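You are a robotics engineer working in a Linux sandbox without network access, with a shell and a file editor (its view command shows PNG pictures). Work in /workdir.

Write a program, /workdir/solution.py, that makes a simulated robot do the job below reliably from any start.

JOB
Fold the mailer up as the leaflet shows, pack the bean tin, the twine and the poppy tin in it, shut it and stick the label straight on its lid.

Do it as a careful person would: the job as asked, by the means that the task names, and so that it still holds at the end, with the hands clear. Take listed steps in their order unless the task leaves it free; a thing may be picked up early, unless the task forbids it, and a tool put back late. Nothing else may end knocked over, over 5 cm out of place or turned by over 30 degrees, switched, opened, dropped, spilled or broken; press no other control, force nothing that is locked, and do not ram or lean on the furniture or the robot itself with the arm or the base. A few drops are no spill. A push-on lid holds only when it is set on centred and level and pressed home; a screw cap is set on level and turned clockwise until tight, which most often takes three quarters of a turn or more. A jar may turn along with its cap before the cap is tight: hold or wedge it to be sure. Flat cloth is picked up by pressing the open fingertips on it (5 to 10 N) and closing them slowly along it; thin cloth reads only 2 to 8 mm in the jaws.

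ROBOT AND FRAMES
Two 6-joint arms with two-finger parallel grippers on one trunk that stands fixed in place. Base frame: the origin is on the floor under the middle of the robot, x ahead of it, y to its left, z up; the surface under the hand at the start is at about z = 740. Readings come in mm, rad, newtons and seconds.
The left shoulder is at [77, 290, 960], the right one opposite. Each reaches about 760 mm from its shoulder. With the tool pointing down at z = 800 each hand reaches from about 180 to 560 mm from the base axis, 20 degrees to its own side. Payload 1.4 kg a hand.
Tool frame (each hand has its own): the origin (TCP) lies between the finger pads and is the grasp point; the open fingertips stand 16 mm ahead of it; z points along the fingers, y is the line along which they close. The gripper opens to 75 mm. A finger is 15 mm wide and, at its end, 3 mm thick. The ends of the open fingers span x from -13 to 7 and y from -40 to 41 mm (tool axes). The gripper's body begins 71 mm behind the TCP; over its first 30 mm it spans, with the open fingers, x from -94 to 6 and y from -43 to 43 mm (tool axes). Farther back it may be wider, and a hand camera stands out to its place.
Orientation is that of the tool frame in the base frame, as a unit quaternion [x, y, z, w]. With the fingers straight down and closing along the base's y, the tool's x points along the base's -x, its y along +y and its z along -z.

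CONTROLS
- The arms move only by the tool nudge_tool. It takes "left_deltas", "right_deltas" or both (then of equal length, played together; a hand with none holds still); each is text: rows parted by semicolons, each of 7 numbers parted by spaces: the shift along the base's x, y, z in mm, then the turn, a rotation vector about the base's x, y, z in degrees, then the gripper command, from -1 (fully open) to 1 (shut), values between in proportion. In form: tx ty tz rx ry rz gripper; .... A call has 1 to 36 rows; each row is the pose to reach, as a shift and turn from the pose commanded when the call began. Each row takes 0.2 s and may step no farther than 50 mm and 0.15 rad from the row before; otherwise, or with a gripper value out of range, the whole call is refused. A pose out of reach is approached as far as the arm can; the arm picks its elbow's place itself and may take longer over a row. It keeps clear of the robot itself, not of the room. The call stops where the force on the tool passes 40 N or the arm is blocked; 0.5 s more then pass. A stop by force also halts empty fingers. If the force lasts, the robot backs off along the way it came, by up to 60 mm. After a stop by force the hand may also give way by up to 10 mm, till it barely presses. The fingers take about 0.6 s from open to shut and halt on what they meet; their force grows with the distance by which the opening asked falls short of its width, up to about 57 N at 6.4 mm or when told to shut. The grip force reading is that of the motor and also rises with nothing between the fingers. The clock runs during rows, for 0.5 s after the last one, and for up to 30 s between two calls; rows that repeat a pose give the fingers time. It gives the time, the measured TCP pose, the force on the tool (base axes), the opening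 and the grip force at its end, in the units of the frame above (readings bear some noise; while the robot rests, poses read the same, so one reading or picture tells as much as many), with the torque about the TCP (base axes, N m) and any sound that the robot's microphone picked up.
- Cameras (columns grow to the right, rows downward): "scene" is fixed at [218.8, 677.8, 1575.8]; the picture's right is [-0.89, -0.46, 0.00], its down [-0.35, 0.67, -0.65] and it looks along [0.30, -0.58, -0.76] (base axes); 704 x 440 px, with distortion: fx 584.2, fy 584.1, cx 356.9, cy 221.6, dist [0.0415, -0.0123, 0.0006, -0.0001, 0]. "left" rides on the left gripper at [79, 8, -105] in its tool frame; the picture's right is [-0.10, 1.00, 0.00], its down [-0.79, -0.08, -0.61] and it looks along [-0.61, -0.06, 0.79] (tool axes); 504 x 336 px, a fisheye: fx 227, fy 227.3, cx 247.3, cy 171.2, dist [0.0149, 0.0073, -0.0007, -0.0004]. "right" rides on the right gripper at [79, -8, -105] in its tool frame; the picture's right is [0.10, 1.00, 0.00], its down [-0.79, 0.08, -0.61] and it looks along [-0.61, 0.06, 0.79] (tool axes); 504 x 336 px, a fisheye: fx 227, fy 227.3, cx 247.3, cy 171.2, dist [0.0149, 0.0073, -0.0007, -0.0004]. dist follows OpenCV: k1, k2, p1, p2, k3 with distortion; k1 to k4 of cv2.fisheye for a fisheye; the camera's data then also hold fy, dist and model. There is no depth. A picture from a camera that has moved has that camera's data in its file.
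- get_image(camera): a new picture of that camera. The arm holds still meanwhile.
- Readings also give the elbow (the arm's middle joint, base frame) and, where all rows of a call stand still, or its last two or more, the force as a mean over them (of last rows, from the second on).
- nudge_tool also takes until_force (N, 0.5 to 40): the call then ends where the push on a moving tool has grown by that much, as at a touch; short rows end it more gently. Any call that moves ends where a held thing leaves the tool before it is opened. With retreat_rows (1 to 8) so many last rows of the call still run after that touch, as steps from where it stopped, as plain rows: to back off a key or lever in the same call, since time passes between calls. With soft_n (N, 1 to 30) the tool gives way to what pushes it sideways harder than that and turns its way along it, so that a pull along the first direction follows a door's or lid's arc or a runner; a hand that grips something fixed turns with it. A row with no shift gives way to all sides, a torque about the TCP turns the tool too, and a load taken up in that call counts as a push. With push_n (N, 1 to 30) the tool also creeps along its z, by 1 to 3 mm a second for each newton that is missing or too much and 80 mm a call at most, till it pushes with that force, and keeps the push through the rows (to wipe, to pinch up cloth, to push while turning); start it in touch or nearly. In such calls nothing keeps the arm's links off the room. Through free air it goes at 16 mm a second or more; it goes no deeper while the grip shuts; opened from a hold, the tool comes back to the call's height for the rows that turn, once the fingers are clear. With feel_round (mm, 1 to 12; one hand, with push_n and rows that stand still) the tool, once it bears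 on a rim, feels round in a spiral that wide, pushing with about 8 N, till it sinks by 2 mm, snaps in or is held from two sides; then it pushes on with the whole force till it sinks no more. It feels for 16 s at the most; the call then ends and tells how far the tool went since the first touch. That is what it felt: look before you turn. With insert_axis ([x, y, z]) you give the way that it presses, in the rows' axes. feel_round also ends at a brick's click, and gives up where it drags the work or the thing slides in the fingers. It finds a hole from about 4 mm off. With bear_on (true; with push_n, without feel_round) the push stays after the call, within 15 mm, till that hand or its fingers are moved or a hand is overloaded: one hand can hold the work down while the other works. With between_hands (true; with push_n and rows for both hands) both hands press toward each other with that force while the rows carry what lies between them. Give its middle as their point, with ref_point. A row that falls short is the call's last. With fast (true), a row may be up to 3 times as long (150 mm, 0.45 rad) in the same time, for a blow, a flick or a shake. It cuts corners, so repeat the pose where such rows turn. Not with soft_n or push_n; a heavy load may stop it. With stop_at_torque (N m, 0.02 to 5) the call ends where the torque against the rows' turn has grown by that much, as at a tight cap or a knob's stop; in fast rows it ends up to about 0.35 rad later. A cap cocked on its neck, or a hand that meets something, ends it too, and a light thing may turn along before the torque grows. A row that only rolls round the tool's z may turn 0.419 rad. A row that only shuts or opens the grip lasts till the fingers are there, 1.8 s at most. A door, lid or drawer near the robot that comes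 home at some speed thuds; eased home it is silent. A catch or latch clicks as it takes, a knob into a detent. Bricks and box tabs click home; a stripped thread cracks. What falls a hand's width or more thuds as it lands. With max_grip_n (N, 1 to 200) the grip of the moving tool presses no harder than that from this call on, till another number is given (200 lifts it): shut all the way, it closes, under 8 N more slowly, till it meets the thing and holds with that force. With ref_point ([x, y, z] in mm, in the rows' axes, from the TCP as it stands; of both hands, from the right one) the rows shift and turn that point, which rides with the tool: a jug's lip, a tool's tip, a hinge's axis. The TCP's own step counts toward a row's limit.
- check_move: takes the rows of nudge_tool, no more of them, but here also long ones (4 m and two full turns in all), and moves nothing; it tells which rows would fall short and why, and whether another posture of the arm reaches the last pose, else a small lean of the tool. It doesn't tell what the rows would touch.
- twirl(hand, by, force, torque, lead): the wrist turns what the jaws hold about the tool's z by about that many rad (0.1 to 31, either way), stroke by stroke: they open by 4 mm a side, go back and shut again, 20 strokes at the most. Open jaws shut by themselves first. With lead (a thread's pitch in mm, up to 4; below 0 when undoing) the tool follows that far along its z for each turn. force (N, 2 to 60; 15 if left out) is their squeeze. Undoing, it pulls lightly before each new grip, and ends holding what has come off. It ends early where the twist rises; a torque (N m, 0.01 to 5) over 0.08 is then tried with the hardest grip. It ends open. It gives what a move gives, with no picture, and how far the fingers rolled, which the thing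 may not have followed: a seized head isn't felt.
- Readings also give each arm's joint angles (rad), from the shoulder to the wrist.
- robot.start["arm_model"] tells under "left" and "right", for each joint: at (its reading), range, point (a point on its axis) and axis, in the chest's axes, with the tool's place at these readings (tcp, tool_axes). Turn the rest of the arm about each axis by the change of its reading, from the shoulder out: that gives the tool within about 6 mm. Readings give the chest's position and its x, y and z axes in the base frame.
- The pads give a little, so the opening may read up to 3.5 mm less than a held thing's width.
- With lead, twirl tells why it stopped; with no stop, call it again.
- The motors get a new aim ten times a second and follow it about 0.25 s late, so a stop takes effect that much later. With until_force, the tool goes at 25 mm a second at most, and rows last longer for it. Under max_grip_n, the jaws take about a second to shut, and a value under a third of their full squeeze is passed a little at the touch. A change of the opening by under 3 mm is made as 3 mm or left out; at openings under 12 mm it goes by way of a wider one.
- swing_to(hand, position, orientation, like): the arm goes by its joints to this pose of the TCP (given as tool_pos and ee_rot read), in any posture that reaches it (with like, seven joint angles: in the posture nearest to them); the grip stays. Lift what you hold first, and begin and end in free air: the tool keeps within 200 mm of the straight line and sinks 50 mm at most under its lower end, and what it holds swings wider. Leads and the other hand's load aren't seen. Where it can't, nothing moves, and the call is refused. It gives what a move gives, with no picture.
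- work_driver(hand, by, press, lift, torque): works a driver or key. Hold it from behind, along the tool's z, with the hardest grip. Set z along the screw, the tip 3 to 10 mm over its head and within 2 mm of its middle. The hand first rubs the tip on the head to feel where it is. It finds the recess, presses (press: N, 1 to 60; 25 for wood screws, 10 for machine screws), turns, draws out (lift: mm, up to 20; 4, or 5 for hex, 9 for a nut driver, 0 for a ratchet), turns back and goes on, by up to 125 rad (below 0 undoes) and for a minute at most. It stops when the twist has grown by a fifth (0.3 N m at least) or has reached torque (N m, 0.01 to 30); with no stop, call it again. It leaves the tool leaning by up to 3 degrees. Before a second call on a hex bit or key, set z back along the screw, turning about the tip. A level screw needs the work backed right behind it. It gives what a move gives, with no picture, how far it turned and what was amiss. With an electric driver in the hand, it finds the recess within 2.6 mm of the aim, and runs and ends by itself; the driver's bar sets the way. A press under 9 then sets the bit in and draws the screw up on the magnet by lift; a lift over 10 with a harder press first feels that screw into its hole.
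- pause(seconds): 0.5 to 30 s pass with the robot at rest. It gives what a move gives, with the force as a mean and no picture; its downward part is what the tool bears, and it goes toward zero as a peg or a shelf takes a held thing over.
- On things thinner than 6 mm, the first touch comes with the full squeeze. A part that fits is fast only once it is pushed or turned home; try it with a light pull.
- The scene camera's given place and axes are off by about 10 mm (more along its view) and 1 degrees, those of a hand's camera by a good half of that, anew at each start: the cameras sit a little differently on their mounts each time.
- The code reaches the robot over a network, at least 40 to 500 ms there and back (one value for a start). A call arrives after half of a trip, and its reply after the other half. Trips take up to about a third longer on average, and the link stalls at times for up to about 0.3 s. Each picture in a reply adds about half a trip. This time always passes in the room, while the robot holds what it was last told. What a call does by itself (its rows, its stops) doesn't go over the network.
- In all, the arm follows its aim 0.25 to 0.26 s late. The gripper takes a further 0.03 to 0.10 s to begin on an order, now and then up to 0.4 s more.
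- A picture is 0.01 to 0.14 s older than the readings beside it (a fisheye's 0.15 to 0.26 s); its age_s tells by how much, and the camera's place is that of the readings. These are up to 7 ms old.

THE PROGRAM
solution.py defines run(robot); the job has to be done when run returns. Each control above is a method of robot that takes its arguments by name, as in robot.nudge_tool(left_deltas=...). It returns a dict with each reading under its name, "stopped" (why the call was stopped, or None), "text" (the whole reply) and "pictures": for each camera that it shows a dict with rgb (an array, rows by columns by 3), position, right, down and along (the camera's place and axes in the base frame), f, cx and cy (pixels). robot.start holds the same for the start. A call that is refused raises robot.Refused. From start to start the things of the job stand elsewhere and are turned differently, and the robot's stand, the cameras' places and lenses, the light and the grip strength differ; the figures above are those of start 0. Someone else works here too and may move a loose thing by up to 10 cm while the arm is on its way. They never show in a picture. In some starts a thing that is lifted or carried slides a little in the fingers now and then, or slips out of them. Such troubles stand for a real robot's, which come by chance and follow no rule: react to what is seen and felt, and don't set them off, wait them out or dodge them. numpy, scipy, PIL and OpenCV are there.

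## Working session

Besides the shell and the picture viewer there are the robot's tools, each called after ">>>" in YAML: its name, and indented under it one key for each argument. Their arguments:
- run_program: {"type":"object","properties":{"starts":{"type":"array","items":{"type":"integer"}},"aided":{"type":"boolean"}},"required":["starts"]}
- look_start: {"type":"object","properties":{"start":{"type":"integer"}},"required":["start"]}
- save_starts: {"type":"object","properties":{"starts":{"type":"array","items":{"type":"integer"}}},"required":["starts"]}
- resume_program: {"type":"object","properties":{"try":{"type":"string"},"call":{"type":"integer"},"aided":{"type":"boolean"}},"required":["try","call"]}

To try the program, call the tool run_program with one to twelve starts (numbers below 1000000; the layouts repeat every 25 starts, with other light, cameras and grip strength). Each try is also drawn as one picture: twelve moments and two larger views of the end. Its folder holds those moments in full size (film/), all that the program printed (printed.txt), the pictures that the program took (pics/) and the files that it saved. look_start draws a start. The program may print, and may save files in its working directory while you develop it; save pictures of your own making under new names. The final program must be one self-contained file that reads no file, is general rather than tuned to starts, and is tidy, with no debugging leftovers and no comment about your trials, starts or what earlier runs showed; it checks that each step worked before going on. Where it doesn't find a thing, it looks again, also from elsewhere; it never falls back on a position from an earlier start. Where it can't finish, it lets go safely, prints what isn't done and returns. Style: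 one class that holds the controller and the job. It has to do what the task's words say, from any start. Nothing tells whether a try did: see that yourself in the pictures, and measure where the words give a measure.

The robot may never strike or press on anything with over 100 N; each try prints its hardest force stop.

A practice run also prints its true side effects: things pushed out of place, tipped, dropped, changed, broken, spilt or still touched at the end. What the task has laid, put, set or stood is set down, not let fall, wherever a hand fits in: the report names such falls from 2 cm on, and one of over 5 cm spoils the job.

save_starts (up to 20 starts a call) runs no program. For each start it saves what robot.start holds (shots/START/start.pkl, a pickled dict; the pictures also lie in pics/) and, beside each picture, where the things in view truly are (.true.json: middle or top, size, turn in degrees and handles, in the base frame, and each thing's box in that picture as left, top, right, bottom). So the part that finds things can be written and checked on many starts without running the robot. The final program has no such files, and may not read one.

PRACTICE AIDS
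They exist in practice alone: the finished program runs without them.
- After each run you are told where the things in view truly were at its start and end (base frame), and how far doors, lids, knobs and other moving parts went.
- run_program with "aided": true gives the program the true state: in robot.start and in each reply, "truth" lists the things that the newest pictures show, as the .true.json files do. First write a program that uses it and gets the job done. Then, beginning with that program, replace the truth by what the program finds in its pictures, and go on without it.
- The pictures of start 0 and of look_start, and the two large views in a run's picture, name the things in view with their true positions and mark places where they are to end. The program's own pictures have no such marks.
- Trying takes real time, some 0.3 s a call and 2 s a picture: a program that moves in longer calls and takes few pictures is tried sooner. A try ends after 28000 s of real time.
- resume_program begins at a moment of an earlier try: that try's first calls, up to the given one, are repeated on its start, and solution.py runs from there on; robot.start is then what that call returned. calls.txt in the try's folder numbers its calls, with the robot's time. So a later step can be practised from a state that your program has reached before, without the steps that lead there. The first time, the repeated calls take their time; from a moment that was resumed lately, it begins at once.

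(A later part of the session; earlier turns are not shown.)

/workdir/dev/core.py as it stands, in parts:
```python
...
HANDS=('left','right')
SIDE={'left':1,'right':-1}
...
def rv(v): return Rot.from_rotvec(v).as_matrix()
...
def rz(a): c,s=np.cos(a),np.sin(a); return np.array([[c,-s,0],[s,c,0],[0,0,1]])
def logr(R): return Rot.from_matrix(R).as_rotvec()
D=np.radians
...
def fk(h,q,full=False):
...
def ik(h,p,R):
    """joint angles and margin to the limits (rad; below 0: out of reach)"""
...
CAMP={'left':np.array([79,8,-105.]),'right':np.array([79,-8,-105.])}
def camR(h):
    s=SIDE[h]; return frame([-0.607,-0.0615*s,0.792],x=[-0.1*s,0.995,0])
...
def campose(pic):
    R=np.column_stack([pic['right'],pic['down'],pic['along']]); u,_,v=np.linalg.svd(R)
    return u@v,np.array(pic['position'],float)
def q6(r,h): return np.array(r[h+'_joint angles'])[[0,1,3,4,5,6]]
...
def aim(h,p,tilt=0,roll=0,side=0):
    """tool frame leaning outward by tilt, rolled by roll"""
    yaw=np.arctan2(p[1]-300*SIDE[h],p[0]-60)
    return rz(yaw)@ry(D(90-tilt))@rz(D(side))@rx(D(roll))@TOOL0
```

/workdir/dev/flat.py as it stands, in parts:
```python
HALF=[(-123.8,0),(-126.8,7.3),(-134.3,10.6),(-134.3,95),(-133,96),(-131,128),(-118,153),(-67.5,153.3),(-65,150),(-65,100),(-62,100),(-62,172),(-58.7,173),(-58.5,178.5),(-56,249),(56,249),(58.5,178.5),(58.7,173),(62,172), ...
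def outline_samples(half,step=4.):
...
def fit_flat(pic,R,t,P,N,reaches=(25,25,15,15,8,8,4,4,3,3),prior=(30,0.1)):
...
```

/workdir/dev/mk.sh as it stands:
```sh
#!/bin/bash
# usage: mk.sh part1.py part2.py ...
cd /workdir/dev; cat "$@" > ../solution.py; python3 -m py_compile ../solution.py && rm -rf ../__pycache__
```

>>> run_program:
  starts: [1,8]
  aided: true

```text
start 1: the program ran to its end; ended at 324 s after 189 calls; force stops 0; side effects: none; picture: runs/004_start1/film.png
truly, at the start (base frame, mm): mailer middle [372.0, -52.0, 741.0], turned -90.0 degrees; bean tin middle [578.0, -306.0, 748.0], turned -135.0 degrees; mailer inside top [376.0, -52.0, 743.0], turned -90.0 degrees; twine middle [727.0, -370.0, 749.0], turned 165.0 degrees; poppy tin middle [491.0, -406.0, 748.0], turned 135.0 degrees; label middle [456.0, 309.0, 815.0], turned -59.0 degrees; mailer left front ear middle [276.0, 71.0, 741.0], turned to -0.0 degrees (shut 90.0, open 0.0); mailer front wall middle [275.0, -52.0, 741.0], turned to 0.0 degrees (shut 90.0, open 0.0); mailer left outer wall middle [373.0, 83.0, 741.0], turned to 0.0 degrees (shut 90.0, open 0.0); mailer left wall top middle [373.0, 123.0, 741.0], turned to 0.0 degrees (shut 90.0, open 0.0); mailer left inner wall middle [373.0, 162.0, 741.0], turned to 0.0 degrees (shut 90.0, open 0.0); mailer left back ear middle [469.0, 70.0, 741.0], turned to 0.0 degrees (shut 90.0, open 0.0); mailer right front ear middle [275.0, -175.0, 741.0], turned to -0.0 degrees (shut 90.0, open 0.0); mailer back wall middle [470.0, -53.0, 741.0], turned to -0.0 degrees (shut 90.0, open 0.0); mailer right outer wall middle [372.0, -187.0, 741.0], turned to 0.0 degrees (shut 90.0, open 0.0); mailer right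 wall top middle [372.0, -227.0, 741.0], turned to 0.0 degrees (shut 90.0, open 0.0)
truly, at the end (base frame, mm): mailer middle [372.0, -52.0, 741.0], turned -90.0 degrees; bean tin middle [578.0, -306.0, 748.0], turned -135.0 degrees; mailer inside top [376.0, -52.0, 743.0], turned -90.0 degrees; twine middle [727.0, -370.0, 749.0], turned 165.0 degrees; poppy tin middle [491.0, -406.0, 748.0], turned 135.0 degrees; label middle [456.0, 309.0, 815.0], turned -59.0 degrees; scrap tray middle [525.0, 490.0, 752.0], turned -90.0 degrees; label feeder middle [488.0, 328.0, 777.0], turned -59.0 degrees; mailer right inner wall middle [372.0, -266.0, 741.0], turned to 0.0 degrees (shut 90.0, open 0.0)
truly, parts that move: mailer left front ear turns from 90 (shut) to 0 (open) degrees: -0 at the start, -0 to -0 on the way, -0 at the end; mailer front wall turns from 90 (shut) to 0 (open) degrees: 0 at the start, 0 to 0 on the way, 0 at the end; mailer left outer wall turns from 90 (shut) to 0 (open) degrees: 0 at the start, 0 to 0 on the way, 0 at the end; mailer left wall top turns from 90 (shut) to 0 (open) degrees: 0 at the start, 0 to 0 on the way, 0 at the end; mailer left inner wall turns from 90 (shut) to 0 (open) degrees: 0 at the start, 0 to 0 on the way, 0 at the end; mailer left back ear turns from 90 (shut) to 0 (open) degrees: 0 at the start, 0 to 0 on the way, 0 at the end; mailer right front ear turns from 90 (shut) to 0 (open) degrees: -0 at the start, -0 to -0 on the way, -0 at the end; mailer back wall turns from 90 (shut) to 0 (open) degrees: -0 at the start, -0 to -0 on the way, -0 at the end

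.
.
.
.
.
.
.
.
.
.
.
.
.
.
.
.
.
.
.
.
.
.
.
.
.
.
.
.
.
.
.
.
.
.
.
.
.
.
.
.
.
.
.
.
.
.
.
.
.
.
.
.
.
.
.
.
.
.
.
.
.
.
.
.
.
.
.
.
.
.
.
.
.
.
.
.
.
.
.
.
.
.
.
.
.
.
.
.
.
.
.
.
.
.
.
.
.
.
.
.
.
.
.
.
.
.
.
.
.
.
.
.
.
.
.
.
.
.
.
.
.
.
.
.
.
.
.
.
.
.
.
.
.
.
.
.
.
.
.
.
.
.
.
.
.
.
.
.
.
.
.
.
.
.
.
.
.
.
.
.
.
.
.
.
.
.
.
.
.
.
.
.
.
.
.
.
.
.
.
.
.
.
.
.
.
.
.
.
.
.
.
.
.
.
.
.
.
.
.
.
.
.
.
.
.
.
.
.
.
.
.
.
.
.
.
.
.
.
.
.
.
.
.
.
.
.
.
.
.
.
.
.
.
.
.
.
.
.
.
.
.
.
.
.
.
.
.
.
.
.
.
.
.
.
.
.
.
.
.
.
.
.
.
.
.
.
.
.
.
.
.
.
.
.
.
.
.
.
.
.
.
.
.
.
.
.
.
.
.
.
.
.
.
.
.
.
.
.
.
.
.
.
.
.
.
.
.
.
.
.
.
.
.
.
.
.
.
.
.
.
.
.
.
.
.
.
.
.
.
.
.
.
.
.
.
.
.
.
.
.
.
.
.
.
.
.
.
.
.
.
.
.
.
.
.
.
.
.
.
.
.
.
.
.
.
.
.
.
.
.
.
.
.
.
.
.
.
.
.
.
.
.
.
.
.
.
.
.
.
.
.
.
.
.
.
.
.
.
.
.
.
.
.
.
.
.
.
.
.
.
.
.
.
.
.
.
.
.
.
.
.
.
.
.
.
.
.
.
.
.
.
.
.
.
.
.
.
.
.
.
.
.
.
.
.
.
.
.
.
.
.
.
.
.
.
.
.
.
.
.
.
.
.
.
.
.
.
.
.
.
.
.
.
.
.
.
.
.
.
.
.
.
.
.
.
.
.
.
.
.
.
.
.
.
.
.
.
.
.
.
.
.
.
.
.
.
.
.
.
.
.
.
.
.
.
.
.
.
.
.
.
.
.
.
.
.
.
.
.
.
.
.
.
.
.
.
.
.
.
.
.
.
.
.
.
.
.
.
.
.
.
.
.
.
.
.
.
.
.
.
.
.
.
.
.
.
.
.
.
.
.
.
.
.
.
.
.
.
.
.
.
.
.
.
.
.
.
.
.
.
.
.
.
.
.
.
.
.
.
.
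.
.
.
.
.
.
.
.
.
.
.
.
.
.
.
.
.
.
.
.
.
.
.
.
.
.
.
.
.
.
.
.
.
.
.
.
.
.
.
.
.
.
.
.
.
.
.
.
.
.
.
.
.
.
.
.
.
.
.
.
.
.
.
.
.
.
.
.
.
.
.
.
.
.
.
.
.
.
.
.
.
.
.
.
.
.
.
.
.
.
.
.
.
.
.
.
.
.
.
.
.
.
.
.
.
.
.
.
.
.
.
.
.
.
.
.
.
.
.
.
.
.
.
.
.
.
.
.
.
.
.
.
.
.
.
.
.
.
.
.
.
.
.
.
.
.
.
.
.
.
.
.
.
.
.
.
.
.
.
.
.
.
.
.
.
.
.
.
.
.
.
.
.
.
.
.
.
.
.
.
.
.
.
.
.
.
.
.
.
.
.
.
.
.
.
.
.
.
.
.
.
.
.
.
.
.
.
.
.
.
.
.
.
.
.
.
.
.
.
.
.
.
.
.
.
.
.
.
.
.
.
.
.
.
.
.
.
.
.
.
.
.
.
.
.
.
.
.
.
.
.
.
.
.
.
.
.
.
.
.
.
.
.
.
.
.
.
.
.
.
.
.
.
.
.
.
.
.
.
.
.
.
.
.
.
.
.
.
.
.
.
.
.
.
.
.
.
.
.
.
.
.
.
.
.
.
.
.
.
.
.
.
.
.
.
.
.
.
.
.
.
.
.
.
.
.
.
.
.
.
.
.
.
.
.
.
.
.
.
.
.
.
.
.
.
.
.
.
.
.
.
.
.
.
.
.
.
.
.
.
.
.
.
.
.
.
.
.
.
.
.
.
.
.
.
.
.
.
.
.
.
.
.
.
.
.
.
.
.
.
.
.
.
.
.
.
.
.
.
.
.
.
.
.
.
.
.
.
.
.
.
.
.
.
.
.
.
.
.
.
.
.
.
.
.
.
.
.
.
.
.
.
.
.
.
.
.
.
.
.
.
.
.
.
.
.
.
.
.
.
.
.
.
.
.
.
.
.
.
.
.
.
.
.
.
.
.
.
.
.
.
.
.
.
.
.
.
.
.
.
.
.
.
.
.
.
.
.
.
.
.
.
.
.
.
.
.
.
.
.
.
.
.
.
.
.
.
.
.
.
.
.
.
.
.
.
.
.
.
.
.
.
.
.
.
.
.
.
.
.
.
.
.
.
.
.
.
.
.
.
.
.
.
.
.
.
.
.
.
.
.
.
.
.
.
.
.
.
.
.
.
.
.
.
.
.
.
.
.
.
.
.
.
.
.
.
.
.
.
.
.
.
.
.
.
.
.
.
.
.
.
.
.
.
.
.
.
.
.
.
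.
.
.
.
.
.
.
.
.
.
.
.
.
.
.
.
.
.
.
.
.
.
.
.
.
.
.
.
.
.
.
.
.
.
.
.
.
.
.
.
.
.
.
.
.
.
.
.
.

start 8: the simulator could not run this start; take another
```

```bash
cd /workdir; ls runs; grep -v '^\.$' runs/004*/printed.txt | cut -c1-250
```

```text
002_start0
003_start0
004_start1
004_start8
runs/004_start1/printed.txt:
```

```bash
cd /workdir; ls -la --time-style=full-iso runs/004_start8 runs/004_start1 | cut -c1-150; ls --time-style=full-iso -l runs/004_start8/pics | awk '{print $6,$7,$9}' | tail -4; ls runs/004_start8/pics | wc -l;  ls --time-style=full-iso -l runs/004_start1/pics | awk '{print $6,$7,$9}' | sed -n '2p;$p'; grep -v '^\.$' runs/004_start8/printed.txt | cut -c1-200 | tail; tail -3 runs/004_start8/calls.txt; ps aux | tail -5 | cut -c1-200
```

```text
runs/004_start1:
total 36744
drwxr-xr-x 4 agent agent     4096 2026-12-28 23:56:03.690858587 +0000 .
drwxr-xr-x 6 agent agent     4096 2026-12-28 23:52:03.162849796 +0000 ..
-rw-r--r-- 1 agent agent     4107 1970-01-01 00:00:00.000000000 +0000 calls.txt
drwxr-xr-x 2 agent agent     4096 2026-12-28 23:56:03.670858586 +0000 film
-rw-r--r-- 1 agent agent  1496429 1970-01-01 00:00:00.000000000 +0000 film.png
-rw-r--r-- 1 agent agent 36055193 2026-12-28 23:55:51.802858153 +0000 log.pkl
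-rw-r--r-- 1 agent agent    26183 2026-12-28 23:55:51.806858153 +0000 moves.pkl
drwxr-xr-x 2 agent agent     4096 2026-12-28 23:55:31.690584989 +0000 pics
-rw-r--r-- 1 agent agent     3001 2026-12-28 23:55:51.806858153 +0000 printed.txt
-rw-r--r-- 1 agent agent     8993 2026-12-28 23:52:02.595489952 +0000 solution.py

runs/004_start8:
total 36
drwxr-xr-x 4 agent agent  4096 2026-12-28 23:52:03.442849806 +0000 .
drwxr-xr-x 6 agent agent  4096 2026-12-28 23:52:03.162849796 +0000 ..
drwxr-xr-x 2 agent agent 12288 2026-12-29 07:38:43.419873183 +0000 .link
drwxr-xr-x 2 agent agent  4096 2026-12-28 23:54:41.205479798 +0000 pics
-rw-r--r-- 1 agent agent     0 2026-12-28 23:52:03.419597393 +0000 printed.txt
-rw-r--r-- 1 agent agent  8993 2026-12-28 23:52:03.169300348 +0000 solution.py
1970-01-01 00:00:00.000000000 159_right.json
1970-01-01 00:00:00.000000000 159_right.png
1970-01-01 00:00:00.000000000 161_right.json
1970-01-01 00:00:00.000000000 161_right.png
112
1970-01-01 00:00:00.000000000 000_left.json
1970-01-01 00:00:00.000000000 199_right.png
agent     1225  0.0  0.0   5764  2996 ?        S    07:39   0:00 bash /dev/fd/3
agent     1226  0.0  0.0   5504  2508 ?        S    07:39   0:00 bash /dev/fd/3
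agent     1242  0.0  0.1   7112  4220 ?        R    07:39   0:00 ps aux
agent     1243  0.0  0.0   7696  3312 ?        S    07:39   0:00 tail -5
agent     1244  0.0  0.0   7696  3404 ?        S    07:39   0:00 cut -c1-200tail: cannot open 'runs/004_start8/calls.txt' for reading: No such file or directory
```

```bash
cd /workdir/dev; cat > t3.py <<'EOF'
from core import *
c=np.array([355.,63,741]); Rm=rz(D(4)); rng=np.random.default_rng(1)
for h in HANDS:
    s=SIDE[h]; q0=ik(h,np.array([330,200*s,950.]),aim(h,[330,200*s,950.]))[0]; k=0; tries=0
    while k<26 and tries<3000:
        tries+=1
        p=c+Rm@[rng.uniform(-60,140),rng.uniform(-110,110),rng.uniform(70,190)]
        R=aim(h,p,rng.uniform(-8,40),rng.uniform(-105,105),rng.uniform(-35,35))
        q,mg=ik(h,p,R); cam=p+R@CAMP[h]; al=(R@camR(h))[:,2]
        if mg<0.08 or al[2]>-0.6 or cam[2]<860 or cam[0]<220: continue
        look=Rm.T@(cam+al*(743-cam[2])/al[2]-c)
        if abs(look[1])>130 or not -60<look[0]<220: continue
        if min(min(fk(h,q0+(q-q0)*a)[0][2],(lambda p,R:(p+R@CAMP[h])[2]-30)(*fk(h,q0+(q-q0)*a))) for a in np.linspace(0,1,12))<795: continue
        q0=q; k+=1; tries=0
        if k%5==0: q0=q+rng.uniform(-0.07,0.07,6)
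    print(h,k,tries,fk(h,q0)[0])
EOF
timeout 120 python3 t3.py
```

```text
left 26 0 [321.9  57.  854. ]
right 15 3000 [367.6 -18.5 787. ]
```

```bash
cd /workdir/dev; cat >> core.py <<'EOF'
def watchdog(sec):
    import threading, os, _thread
    def stop():
        _thread.interrupt_main(); time.sleep(30); os._exit(1)
    t=threading.Timer(sec,stop); t.daemon=True; t.start(); return t
def dbg(*a):
    with open('dbg.txt','a') as f: print(*a,file=f)
EOF
cat > t4.py <<'EOF'
from core import *
np.set_printoptions(precision=1,suppress=True,linewidth=200)
M=pickle.load(open('../runs/004_start1/moves.pkl','rb'))
for h in HANDS:
    m=[x for x in M if x[0]==h]
    E=np.array([(x[2]-x[1])*1000 for x in m]); dq=np.array([np.zeros(6)]+[b[1]-a[1] for a,b in zip(m,m[1:])])
    for j in range(6):
        up=dq[:32,j]>0.06; dn=dq[:32,j]<-0.06
        print(h,j,'up %.1f+-%.1f  down %.1f+-%.1f'%(E[:32][up,j].mean(),E[:32][up,j].std(),E[:32][dn,j].mean(),E[:32][dn,j].std()))
    if h=='left':
        for x,e in list(zip(m,E))[36:57]: print((x[2]-m[35][1])*1000,e,x[3])
EOF
python3 t4.py
cat > t5.py <<'EOF'
from core import *
exec(open('flat.py').read())
import sys
run=sys.argv[1]
L=pickle.load(open(f'../runs/{run}/log.pkl','rb'))
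T={t['name']:t for l in L for t in l['truth']}
poly,P,N=outline_samples(HALF)
a=np.array(T['mailer left inner wall']['pivot'])-T['mailer right inner wall']['pivot']; th=np.arctan2(a[1],a[0])-np.pi/2
c=np.mean([T[f'mailer {s} {n}']['pivot'] for s in HANDS for n in('inner wall','outer wall','wall top')],0); c[2]=743; Rm=rz(th)
out=[]
for l in L:
    pic=l['pic']; R,t=campose(pic); R=Rm.T@R; t=Rm.T@(t-c)
    R2,t2,info=fit_flat(pic,R,t,P,N)
    out.append(dict(cam=l['cam'],tag=l['tag'],R=Rm@R2,t=Rm@t2+c,info=info,q=q6(l['r'],l['cam']) if l['cam']!='scene' else None,nm=l['nm'],read=campose(pic),Rm=Rm,c=c,pic={k:v for k,v in pic.items() if k!='rgb'}))
pickle.dump(out,open(f'fit_{run}.pkl','wb'))
print([o['info']['n'] for o in out])
EOF
python3 t5.py 004_start1
```

```text
left 0 up -6.9+-3.8  down 5.2+-3.8
left 1 up -23.0+-8.2  down 32.0+-6.3
left 2 up -11.7+-9.8  down 14.9+-10.8
left 3 up -12.1+-6.3  down 14.7+-7.5
left 4 up -19.1+-4.0  down 18.7+-4.4
left 5 up -20.0+-3.2  down 19.0+-4.9
[ 11.4  27.8 -12.6  -3.3  -1.8   9.7] [ -0.6  15.8  -0.6 -15.3 -13.8  -2.3] [3.4, -1.8, -1.6]
[ 12.4  29.8 -12.6  11.7   5.2  11.7] [-11.6   5.8  11.4 -12.3 -18.8 -12.3] [-1.9, 2.4, -2.7]
[ 23.4  29.8 -14.6  20.7  19.2  20.7] [-12.6  -6.2  21.4 -15.3 -16.8 -15.3] [-4.7, 3.8, -2.1]
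[ 39.4  31.8 -24.6  31.7  33.2  29.7] [ -8.6 -16.2  23.4 -16.3 -14.8 -18.3] [-6.9, 6.1, -2.5]
[ 51.4  33.8 -33.6  41.7  43.2  43.7] [ -8.6 -26.2  26.4 -18.3 -16.8 -16.3] [-6.2, 6.6, -0.5]
[ 63.4  48.8 -47.6  53.7  57.2  55.7] [ -8.6 -23.2  24.4 -18.3 -14.8 -16.3] [-7.8, 7.0, -1.6]
[ 59.4  46.8 -47.6  55.7  59.2  57.7] [ -0.6 -13.2  12.4  -4.3  -0.8  -2.3] [-3.2, 1.7, -1.0]
[ 56.4  46.8 -47.6  53.7  59.2  55.7] [ 8.4 -1.2  0.4  5.7 11.2  7.7] [-0.2, -1.7, 0.3]
[ 46.4  46.8 -47.6  50.7  49.2  53.7] [ 10.4  10.8 -11.6  14.7  13.2  17.7] [3.1, -3.8, 1.3]
[ 35.4  45.8 -38.6  41.7  42.2  43.7] [ 11.4  21.8 -14.6  17.7  18.2  19.7] [5.7, -4.3, 0.9]
[ 23.4  45.8 -31.6  31.7  29.2  27.7] [ 11.4  33.8 -19.6  19.7  17.2  15.7] [6.9, -6.5, 0.0]
[  7.4  36.8 -20.6  18.7  16.2  15.7] [  7.4  36.8 -20.6  18.7  16.2  15.7] [7.2, -5.4, 0.8]
[-2.6 20.8 -7.6  6.7  5.2  2.7] [  9.4  32.8 -19.6  18.7  17.2  14.7] [8.7, -5.0, 0.2]
[-16.6   3.8  12.4  -7.3  -6.8  -9.3] [  7.4  27.8 -11.6  16.7  17.2  14.7] [7.9, -5.4, 0.7]
[-29.6  -8.2  26.4 -21.3 -17.8 -19.3] [ 6.4 27.8 -9.6 14.7 18.2 16.7] [7.8, -5.5, 0.5]
[-25.6 -10.2  27.4 -24.3 -18.8 -21.3] [-1.6 13.8  3.4 -0.3  5.2  2.7] [3.3, -1.6, -0.7]
[-22.6 -10.2  27.4 -24.3 -17.8 -19.3] [-10.6   1.8  15.4 -12.3  -5.8  -7.3] [-2.8, 3.0, -0.4]
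[-11.6  -8.2  26.4 -22.3 -15.8 -17.3] [-11.6  -8.2  26.4 -22.3 -15.8 -17.3] [-5.7, 5.2, -2.0]
[ 0.4 -8.2  8.4 -7.3 -3.8 -5.3] [-11.6 -20.2  20.4 -19.3 -15.8 -17.3] [-6.6, 6.1, -0.9]
[11.4  8.8 -7.6  8.7  7.2  2.7] [-12.6 -15.2  16.4 -15.3 -16.8 -21.3] [-6.8, 5.0, -0.8]
[25.4 10.8 -8.6 13.7 19.2 15.7] [-10.6 -25.2  27.4 -22.3 -16.8 -20.3] [-7.8, 6.2, -1.0]
right 0 up -3.7+-3.0  down 3.8+-3.0
right 1 up -20.6+-5.0  down 28.0+-4.0
right 2 up -13.1+-5.9  down 18.0+-5.2
right 3 up -15.1+-5.6  down 16.5+-4.6
right 4 up -18.6+-5.1  down 18.2+-3.5
right 5 up -20.0+-2.4  down 21.5+-3.1
[13, 261, 263, 249, 162, 254, 258, 143, 164, 191, 206, 210, 211, 212, 203, 246, 222, 211, 203, 251, 232, 275, 235, 225, 220, 205, 141, 247, 267, 205, 194, 217, 258, 205, 255, 236, 141, 190, 203, 214, 203, 241, 256, 223, 192, 156, 183, 225, 179, 238, 194, 272, 208, 212, 240, 218, 213, 172, 158, 127, 150, 165, 133, 190, 245, 225, 253, 240, 264]
```

```bash
cd /workdir/dev; cat > t6.py <<'EOF'
from core import *
from scipy.optimize import least_squares
import sys
np.set_printoptions(precision=2,suppress=True,linewidth=200)
run=sys.argv[1]
F=pickle.load(open(f'fit_{run}.pkl','rb')); M=pickle.load(open(f'../runs/{run}/moves.pkl','rb'))
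def grav(h,q):
    p,R,P,A=fk(h,q,True)
    com=[(P[1]+P[2])/2,(P[2]+P[3])/2,(P[3]+P[4])/2,P[4]+R[:,2]*20,P[4]+R[:,2]*80+R[:,0]*5]; m=[1.47,0.98,0.47,0.40,0.7]
    tau=np.zeros(6)
    for j in range(1,6):
        for k in range(j-1,5): tau[j]+=A[j]@np.cross((com[k]-P[j])/1000,[0,0,-9.81*m[k]])
    return tau
for h in HANDS:
    O=[o for o in F if o['cam']==h and o['info']['n']>120]
    for o in O:
        o['tau']=grav(h,o['q']); mv=M[o['nm']-1]; o['dir']=np.tanh((mv[1]-mv[2])/0.008); o['e']=mv[1]-mv[2]
        H=o['info']['H']/0.5**2/5; C=np.linalg.inv(H)+np.diag([.3**2]*3+[.001**2]*3); o['W']=np.linalg.cholesky(np.linalg.inv(C)).T
    def pred(x,o,use):
        q=o['q']+x[:6]+use[0]*x[12:18]*o['tau']+use[1]*x[18:24]*o['dir']+use[2]*x[24:30]*np.tanh(o['tau']/0.1)+use[4]*x[36:42]*(o['q']-[0,.5,1.5,1,1.57,0])
        p,R=fk(h,q); Rb=rv(use[3]*x[33:36]); b=np.array([60,300*SIDE[h],900]); p=Rb@(p-b)+b+use[3]*x[30:33]; R=Rb@R
        return p,R,p+R@(CAMP[h]+x[6:9]),R@rv(x[9:12])@camR(h)
    sig=np.r_[[.03]*6,[4]*3,[.01]*3,[.005,.005,.005,.02,.05,.05],[.01]*6,[.01]*6,[3]*3,[.01]*3,[.01]*6]
    def raw(x,use):
        out=[]
        for o in O:
            p,R,t,Rc=pred(x,o,use); out.append(np.r_[o['Rm'].T@(t-o['t']),o['Rm'].T@logr(Rc@o['R'].T)])
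        return np.array(out)
    for use in ([0,0,0,0,0],[1,0,0,0,0],[1,1,0,0,0],[1,0,1,0,0],[1,1,1,0,0],[1,1,1,1,0],[1,1,1,1,1]):
        f=lambda z:np.r_[np.concatenate([o['W']@e for o,e in zip(O,raw(z*sig,use))]),z]
        s=least_squares(f,np.zeros(42),loss='soft_l1',max_nfev=8); x=s.x*sig; e=raw(x,use)
        tip=np.array([(lambda p,R,t,Rc:p-(o['t']+o['R']@Rc.T@(p-t)))(*pred(x,o,use)) for o in O])
        print(h,use,'cost %.0f'%s.cost,'cam',e[:,:3].std(0),'deg',np.degrees(e[:,3:].std(0)),'tcp',tip.std(0))
        if use in([1,1,1,0,0],[1,1,1,1,1]):
            print('  off deg',np.degrees(x[:6]),'cam',x[6:9],np.degrees(x[9:12]),'\n  comp mrad/Nm',x[12:18]*1e3,'dir',x[18:24]*1e3,'\n  sgn tau',x[24:30]*1e3,'base',x[30:33],np.degrees(x[33:36]),'scale',x[36:]*1e3)
    print('tau',np.mean([o['tau'] for o in O],0),np.std([o['tau'] for o in O],0))
EOF
time timeout 500 python3 t6.py 004_start1
```

```text
left [0, 0, 0, 0, 0] cost 542 cam [1.96 3.41 2.27] deg [0.49 0.4  0.25] tcp [1.98 3.17 1.79]
left [1, 0, 0, 0, 0] cost 1002 cam [1.97 2.56 2.94] deg [0.56 0.38 0.28] tcp [2.18 2.61 2.42]
left [1, 1, 0, 0, 0] cost 1076 cam [1.73 2.31 2.58] deg [0.57 0.49 0.27] tcp [2.2  2.51 1.92]
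left [1, 0, 1, 0, 0] cost 999 cam [1.93 2.54 3.01] deg [0.57 0.37 0.28] tcp [2.13 2.61 2.44]
left [1, 1, 1, 0, 0] cost 1053 cam [1.71 2.34 2.65] deg [0.58 0.49 0.27] tcp [2.18 2.55 1.93]
  off deg [-0.56  0.53 -0.28  1.56  1.3  -3.9 ] cam [-2.84  3.77 -0.88] [-0.26 -0.08  0.26] 
  comp mrad/Nm [-0.    0.96 -0.64  5.2   1.47 -0.19] dir [-1.96 -1.34  1.02 -0.4  -1.86  1.97] 
  sgn tau [-0.    1.02 -0.54  2.36  0.35 -0.07] base [0. 0. 0.] [0. 0. 0.] scale [0. 0. 0. 0. 0. 0.]
left [1, 1, 1, 1, 0] cost 965 cam [1.71 2.26 2.45] deg [0.57 0.45 0.26] tcp [2.16 2.49 1.84]
left [1, 1, 1, 1, 1] cost 967 cam [1.71 2.25 2.45] deg [0.57 0.45 0.26] tcp [2.16 2.5  1.82]
  off deg [-0.31  0.48 -0.19  1.55  1.14 -3.71] cam [-2.61  3.69 -0.92] [-0.26 -0.07  0.24] 
  comp mrad/Nm [-0.    0.93 -0.43  5.22  1.12 -0.22] dir [-1.76 -1.29  0.98 -0.28 -1.7   1.87] 
  sgn tau [ 0.    0.94 -0.36  2.35  0.31 -0.09] base [2.26 0.2  0.7 ] [0.1  0.01 0.03] scale [-1.39 -0.72  0.85 -0.99  0.06  0.36]
tau [ 0.   10.61  4.98  0.19  0.01 -0.  ] [0.   1.24 0.28 0.24 0.22 0.01]
right [0, 0, 0, 0, 0] cost 357 cam [1.67 2.07 1.72] deg [0.38 0.25 0.31] tcp [1.48 1.57 1.51]
right [1, 0, 0, 0, 0] cost 288 cam [1.56 2.   1.2 ] deg [0.36 0.26 0.3 ] tcp [1.33 1.52 0.94]
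right [1, 1, 0, 0, 0] cost 297 cam [1.65 2.11 1.29] deg [0.38 0.28 0.27] tcp [1.34 1.55 1.03]
right [1, 0, 1, 0, 0] cost 279 cam [1.56 2.01 1.13] deg [0.37 0.25 0.3 ] tcp [1.24 1.51 0.88]
right [1, 1, 1, 0, 0] cost 279 cam [1.37 1.88 1.05] deg [0.35 0.27 0.26] tcp [1.08 1.43 0.83]
  off deg [-0.38 -1.22  0.35 -0.62  0.06  3.26] cam [-2.85 -1.04 -3.73] [-0.02 -0.09  0.41] 
  comp mrad/Nm [-0.    1.35  1.51 -0.14  7.8   1.25] dir [-2.21 -0.32 -1.04 -0.99  1.56  2.52] 
  sgn tau [ 0.   -2.36  0.68  2.88  1.42  0.49] base [0. 0. 0.] [0. 0. 0.] scale [0. 0. 0. 0. 0. 0.]
right [1, 1, 1, 1, 0] cost 284 cam [1.37 1.81 1.01] deg [0.34 0.28 0.26] tcp [1.09 1.4  0.8 ]
right [1, 1, 1, 1, 1] cost 216 cam [1.33 1.84 0.93] deg [0.32 0.25 0.23] tcp [1.02 1.4  0.75]
  off deg [-0.38 -0.85  0.3  -0.73  0.08  3.4 ] cam [-3.3  -1.06 -3.55] [-0.05 -0.06  0.43] 
  comp mrad/Nm [-0.    1.2   1.13  0.27  7.47  1.76] dir [-3.1  -1.04 -0.94 -0.76  1.39  1.66] 
  sgn tau [ 0.   -1.65  0.58  3.24  1.64  0.7 ] base [-1.34 -0.34  0.56] [ 0.05 -0.19 -0.04] scale [ 0.28  2.31 -0.85  0.15 -0.51  2.75]
tau [0.   9.21 4.66 0.11 0.01 0.  ] [0.   1.66 0.38 0.3  0.22 0.01]
real	0m26.340s
user	0m35.104s
sys	0m0.050s
```

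```bash
cd /workdir/dev; export OMP_NUM_THREADS=1; python3 - <<'EOF'
s=open('t6.py').read()
s=s.replace("s=least_squares(f,np.zeros(42),loss='soft_l1',max_nfev=8); x=s.x*sig; e=raw(x,use)","""z=np.zeros(42)
        for it in range(4):
            r=f(z)
            if it<2: J=np.column_stack([(f(z+np.eye(42)[k]*.01)-r)/.01 for k in range(42)])
            z-=np.linalg.lstsq(J,r,rcond=None)[0]
        cost=(f(z)**2).sum()/len(O)/6; x=z*sig; e=raw(x,use)""").replace("'cost %.0f'%s.cost","'cost %.2f'%cost")
s=s.replace("    print('tau'","    print('meas sd',np.mean([np.sqrt(np.diag(np.linalg.inv(o['W'].T@o['W']))) for o in O],0)*[1,1,1,57,57,57])\n    print('tau'")
open('t6.py','w').write(s)
EOF
time timeout 500 python3 t6.py 004_start1
```

```text
left [0, 0, 0, 0, 0] cost 18.03 cam [1.63 3.44 2.33] deg [0.48 0.38 0.25] tcp [1.73 3.04 1.9 ]
left [1, 0, 0, 0, 0] cost 14.53 cam [1.55 3.42 1.96] deg [0.55 0.31 0.23] tcp [1.35 2.94 1.51]
left [1, 1, 0, 0, 0] cost 11.72 cam [1.45 3.05 1.7 ] deg [0.53 0.31 0.23] tcp [1.15 2.53 1.26]
left [1, 0, 1, 0, 0] cost 14.36 cam [1.55 3.41 1.95] deg [0.55 0.31 0.23] tcp [1.36 2.91 1.49]
left [1, 1, 1, 0, 0] cost 11.53 cam [1.47 3.05 1.69] deg [0.53 0.31 0.23] tcp [1.16 2.51 1.23]
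  off deg [-0.94  2.48 -3.09  4.87  0.31 -3.91] cam [-4.96  6.55  4.27] [-0.56 -0.46  0.13] 
  comp mrad/Nm [  0.    -0.98  -0.99  20.57 -34.4  -11.83] dir [-4.33 -1.75 -0.97 -0.63 -2.18  2.31] 
  sgn tau [ 0.    4.98 -6.   -1.3   5.13 -4.51] base [0. 0. 0.] [0. 0. 0.] scale [0. 0. 0. 0. 0. 0.]
left [1, 1, 1, 1, 0] cost 2.64 cam [0.81 1.56 1.14] deg [0.24 0.2  0.18] tcp [0.56 1.11 0.95]
left [1, 1, 1, 1, 1] cost 2.46 cam [0.84 1.58 1.04] deg [0.24 0.19 0.18] tcp [0.59 1.12 0.87]
  off deg [ 0.43  0.06  0.96  3.47  0.08 -2.73] cam [-4.52  6.62  0.8 ] [-0.42 -0.72  0.  ] 
  comp mrad/Nm [  0.     1.41  -2.34  11.83 -17.72  -1.95] dir [-3.35 -1.95 -0.11  0.3  -0.81  2.43] 
  sgn tau [-0.    0.12  1.87  0.92  6.33 -0.64] base [17.42 -0.25 -4.69] [-0.51 -1.06 -0.05] scale [-2.18 -8.75 -6.43  3.33 -1.25  0.55]
meas sd [0.66 0.92 0.67 0.15 0.14 0.1 ]
tau [ 0.   10.61  4.98  0.19  0.01 -0.  ] [0.   1.24 0.28 0.24 0.22 0.01]
right [0, 0, 0, 0, 0] cost 7.39 cam [1.37 1.85 1.29] deg [0.35 0.25 0.3 ] tcp [1.27 1.45 1.11]
right [1, 0, 0, 0, 0] cost 5.60 cam [1.5  1.93 0.94] deg [0.33 0.25 0.3 ] tcp [1.15 1.52 0.75]
right [1, 1, 0, 0, 0] cost 4.38 cam [1.18 1.91 0.9 ] deg [0.32 0.24 0.24] tcp [0.89 1.5  0.73]
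right [1, 0, 1, 0, 0] cost 5.36 cam [1.47 1.9  0.94] deg [0.34 0.24 0.3 ] tcp [1.1  1.47 0.77]
right [1, 1, 1, 0, 0] cost 4.11 cam [1.17 1.88 0.92] deg [0.32 0.22 0.24] tcp [0.87 1.43 0.77]
  off deg [-0.34 -1.61  0.94 -1.19  0.15  3.4 ] cam [-4.13 -1.65 -5.31] [-0.21  0.01  0.46] 
  comp mrad/Nm [-0.    1.94  1.2  -2.03 -3.21  0.74] dir [-3.99 -0.78 -0.82  0.41  1.09  3.54] 
  sgn tau [ 0.   -3.19  1.82  3.45  2.58  0.24] base [0. 0. 0.] [0. 0. 0.] scale [0. 0. 0. 0. 0. 0.]
right [1, 1, 1, 1, 0] cost 2.61 cam [1.11 1.83 0.86] deg [0.26 0.2  0.21] tcp [0.77 1.38 0.74]
right [1, 1, 1, 1, 1] cost 2.32 cam [1.02 1.77 0.82] deg [0.26 0.18 0.17] tcp [0.74 1.36 0.69]
  off deg [ 0.24  0.3   0.4  -1.28 -0.36  3.87] cam [-4.25 -2.01 -6.19] [-0.21 -0.    0.53] 
  comp mrad/Nm [  0.     0.66   1.2    2.25 -15.69  18.89] dir [-3.5  -1.27 -1.27  0.55  0.73  1.77] 
  sgn tau [-0.    0.59  0.78  3.7   2.22  7.33] base [ 0.09 -3.85  0.21] [-0.13 -1.06  0.03] scale [-6.05  1.22 -0.83  3.99 -8.64  3.41]
meas sd [0.76 1.04 0.74 0.17 0.15 0.1 ]
tau [0.   9.21 4.66 0.11 0.01 0.  ] [0.   1.66 0.38 0.3  0.22 0.01]
real	0m7.389s
user	0m7.293s
sys	0m0.055s
```

```bash
cd /workdir/dev; cat > t7.py <<'EOF'
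from core import *
L=pickle.load(open('../runs/004_start1/log.pkl','rb'))
G=[l for l in L if l['tag']=='g' and l['cam']=='left']
print([l['r']['left_opening'] for l in G])
ims=[]
for l in (G[0],G[2]):
    im=l['pic']['rgb'][120:,70:440,::-1]; im=(255*(im/255.)**0.55).astype(np.uint8)
    im=cv2.resize(im,None,fx=3,fy=3,interpolation=cv2.INTER_CUBIC); ims.append(im)
cv2.imwrite('../pics/a.png',np.vstack(ims))
EOF
python3 t7.py
```

```text
[0.0, 38.0, 75.0]
```

View /workdir/pics/a.png

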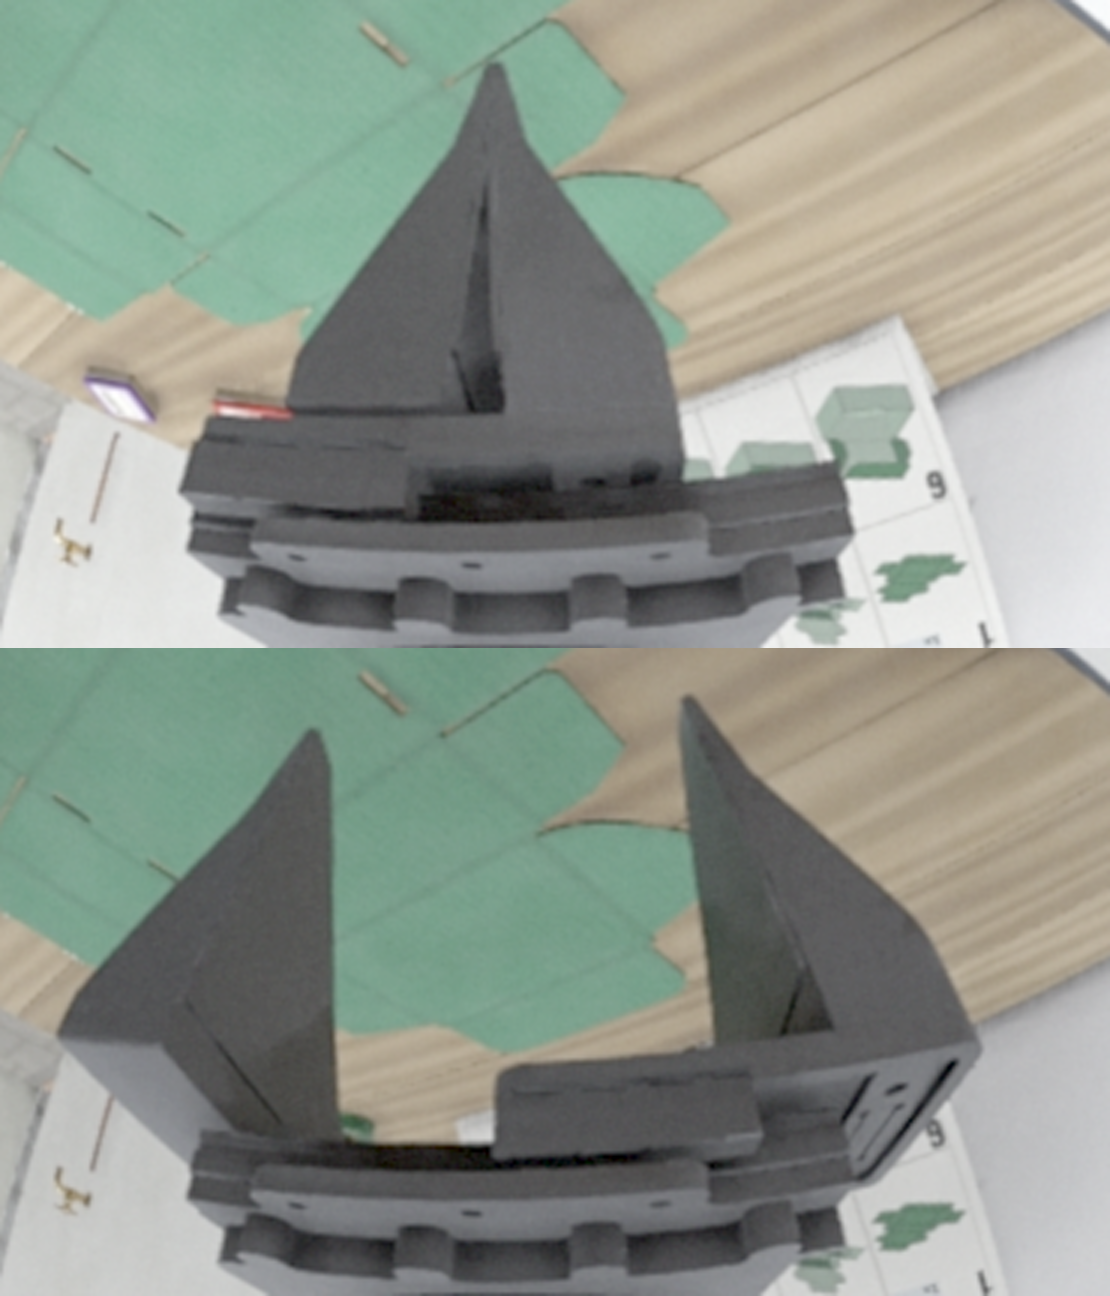

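```bash
cd /workdir/dev; export OMP_NUM_THREADS=1; cat > t8.py <<'EOF'
from core import *
np.set_printoptions(precision=2,suppress=True,linewidth=200)
M=pickle.load(open('../runs/004_start1/moves.pkl','rb'))
for h in HANDS:
    m=[x for x in M if x[0]==h]; T=[];E=[];Q=[]
    for x in m:
        p,R,P,A=fk(h,x[2],True); T.append(-(np.cross(A,(p-P)/1000)@x[3]+A@x[4])); E.append(x[1]-x[2]); Q.append(x[2])
    T=np.array(T);E=np.array(E)
    for j in range(6):
        k=np.polyfit(E[:,j],T[:,j],1); print(h,j,k,'res Nm',np.std(T[:,j]-np.polyval(k,E[:,j])).round(3),'T sd',T[:,j].std().round(2))
EOF
python3 t8.py
```

```text
left 0 [29.05 -0.22] res Nm 0.693 T sd 0.73
left 1 [-24.47  -0.35] res Nm 0.889 T sd 1.07
left 2 [129.47   0.19] res Nm 1.505 T sd 2.66
left 3 [-63.67   0.08] res Nm 1.799 T sd 2.03
left 4 [0.17 0.03] res Nm 0.228 T sd 0.23
left 5 [6.73 0.04] res Nm 0.231 T sd 0.26
right 0 [31.15  0.03] res Nm 0.593 T sd 0.62
right 1 [-19.59  -0.49] res Nm 0.657 T sd 0.78
right 2 [125.41   0.06] res Nm 1.232 T sd 2.28
right 3 [-60.     0.11] res Nm 1.387 T sd 1.65
right 4 [ 2.81 -0.02] res Nm 0.232 T sd 0.24
right 5 [2.89 0.02] res Nm 0.143 T sd 0.15
```

```bash
cd /workdir/dev; export OMP_NUM_THREADS=1; cat > t8.py <<'EOF'
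from core import *
np.set_printoptions(precision=2,suppress=True,linewidth=200)
M=pickle.load(open('../runs/004_start1/moves.pkl','rb'))
for h in HANDS:
  m=[x for x in M if x[0]==h]
  for lam in (0,1e-3,1e-2,0.03,0.1,0.3,1,3,1e3):
    A_=[];b=[];A2_=[];b2=[]
    for x in m:
        p,R,P,A=fk(h,x[2],True); J=np.c_[np.cross(A,(p-P)/1000),A]
        G=-np.linalg.solve(J.T@J+np.diag([0,0,0,lam,lam,lam]),J.T)*(x[1]-x[2])
        A_.append(G[:3]); b.append(x[3]); A2_.append(G[3:]); b2.append(x[4])
    A_=np.vstack(A_);b=np.concatenate(b);A2_=np.vstack(A2_);b2=np.concatenate(b2); k=np.linalg.lstsq(A_,b,rcond=None)[0]
    k2=np.linalg.lstsq(A2_,b2,rcond=None)[0]
    print(h,lam,k,np.std(b-A_@k).round(2),b.std().round(2),k2,np.std(b2-A2_@k2).round(3),b2.std().round(3))
EOF
python3 t8.py
```

```text
left 0 [35.21 51.12 18.03 23.98 30.2   6.07] 2.6 5.26 [-6.97  0.42 -0.76  3.25  5.78  3.81] 0.039 0.087
left 0.001 [35.11 51.47 18.51 23.89 31.14  6.04] 2.59 5.26 [-6.98  0.42 -0.76  3.28  5.79  3.82] 0.039 0.087
left 0.01 [34.3  54.13 22.57 23.27 39.06  5.94] 2.5 5.26 [-7.05  0.4  -0.76  3.49  5.85  3.91] 0.039 0.087
left 0.03 [33.   57.8  30.41 22.57 53.48  6.15] 2.42 5.26 [-7.19  0.38 -0.78  3.94  6.    4.09] 0.038 0.087
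left 0.1 [33.41 61.25 51.67 22.1  80.83  6.96] 2.46 5.26 [-7.6   0.37 -0.95  5.45  6.52  4.58] 0.037 0.087
left 0.3 [39.95 57.   90.35 21.09 43.89  7.19] 2.74 5.26 [-8.54  0.48 -1.63  9.55  7.93  5.68] 0.035 0.087
left 1 [ 31.22  45.06 144.16  16.84 -12.15  14.98] 3.05 5.26 [-11.41   0.87  -3.95  23.07  12.57   8.94] 0.034 0.087
left 3 [ 24.65  36.65 178.84  13.42 -15.36  39.96] 3.19 5.26 [-19.37   1.51  -9.5   59.33  24.98  17.57] 0.035 0.087
left 1000.0 [ 21.51  29.45 205.54  10.1   -1.93 198.4 ] 3.23 5.26 [-4019.16   203.29 -2391.43 17289.2   5975.71  4192.38] 0.037 0.087
right 0 [39.86 57.07 24.96 12.21 15.49  2.97] 1.67 4.51 [-6.88  0.44 -0.34  2.7   5.86  3.53] 0.041 0.088
right 0.001 [39.94 57.2  25.23 12.31 15.36  2.99] 1.67 4.51 [-6.89  0.44 -0.34  2.72  5.87  3.55] 0.041 0.088
right 0.01 [40.5  58.23 27.59 13.21 14.27  3.13] 1.66 4.51 [-6.99  0.45 -0.35  2.91  5.95  3.64] 0.041 0.088
right 0.03 [41.36 59.86 32.6  15.13 12.3   3.43] 1.67 4.51 [-7.22  0.48 -0.38  3.3   6.12  3.83] 0.04 0.088
right 0.1 [42.38 61.82 48.46 20.31  6.16  4.27] 1.79 4.51 [-7.92  0.61 -0.49  4.6   6.7   4.41] 0.038 0.088
right 0.3 [38.9  58.72 83.19 25.63 -9.99  5.44] 2.07 4.51 [-9.6   1.   -0.89  8.13  8.29  5.76] 0.036 0.088
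right 1 [ 28.22  47.43 137.39  24.94 -16.83   6.77] 2.4 4.51 [-14.04   2.45  -2.28  19.88  13.41   9.7 ] 0.034 0.088
right 3 [ 24.16  38.55 172.78  21.65 -14.11   6.83] 2.58 4.51 [-24.17   6.31  -5.6   51.96  26.77  19.91] 0.035 0.088
right 1000.0 [ 24.76  31.44 198.43  19.19 -10.33 -15.79] 2.7 4.51 [-4700.53  1713.39 -1310.33 15462.17  6356.65  4899.5 ] 0.037 0.088
```

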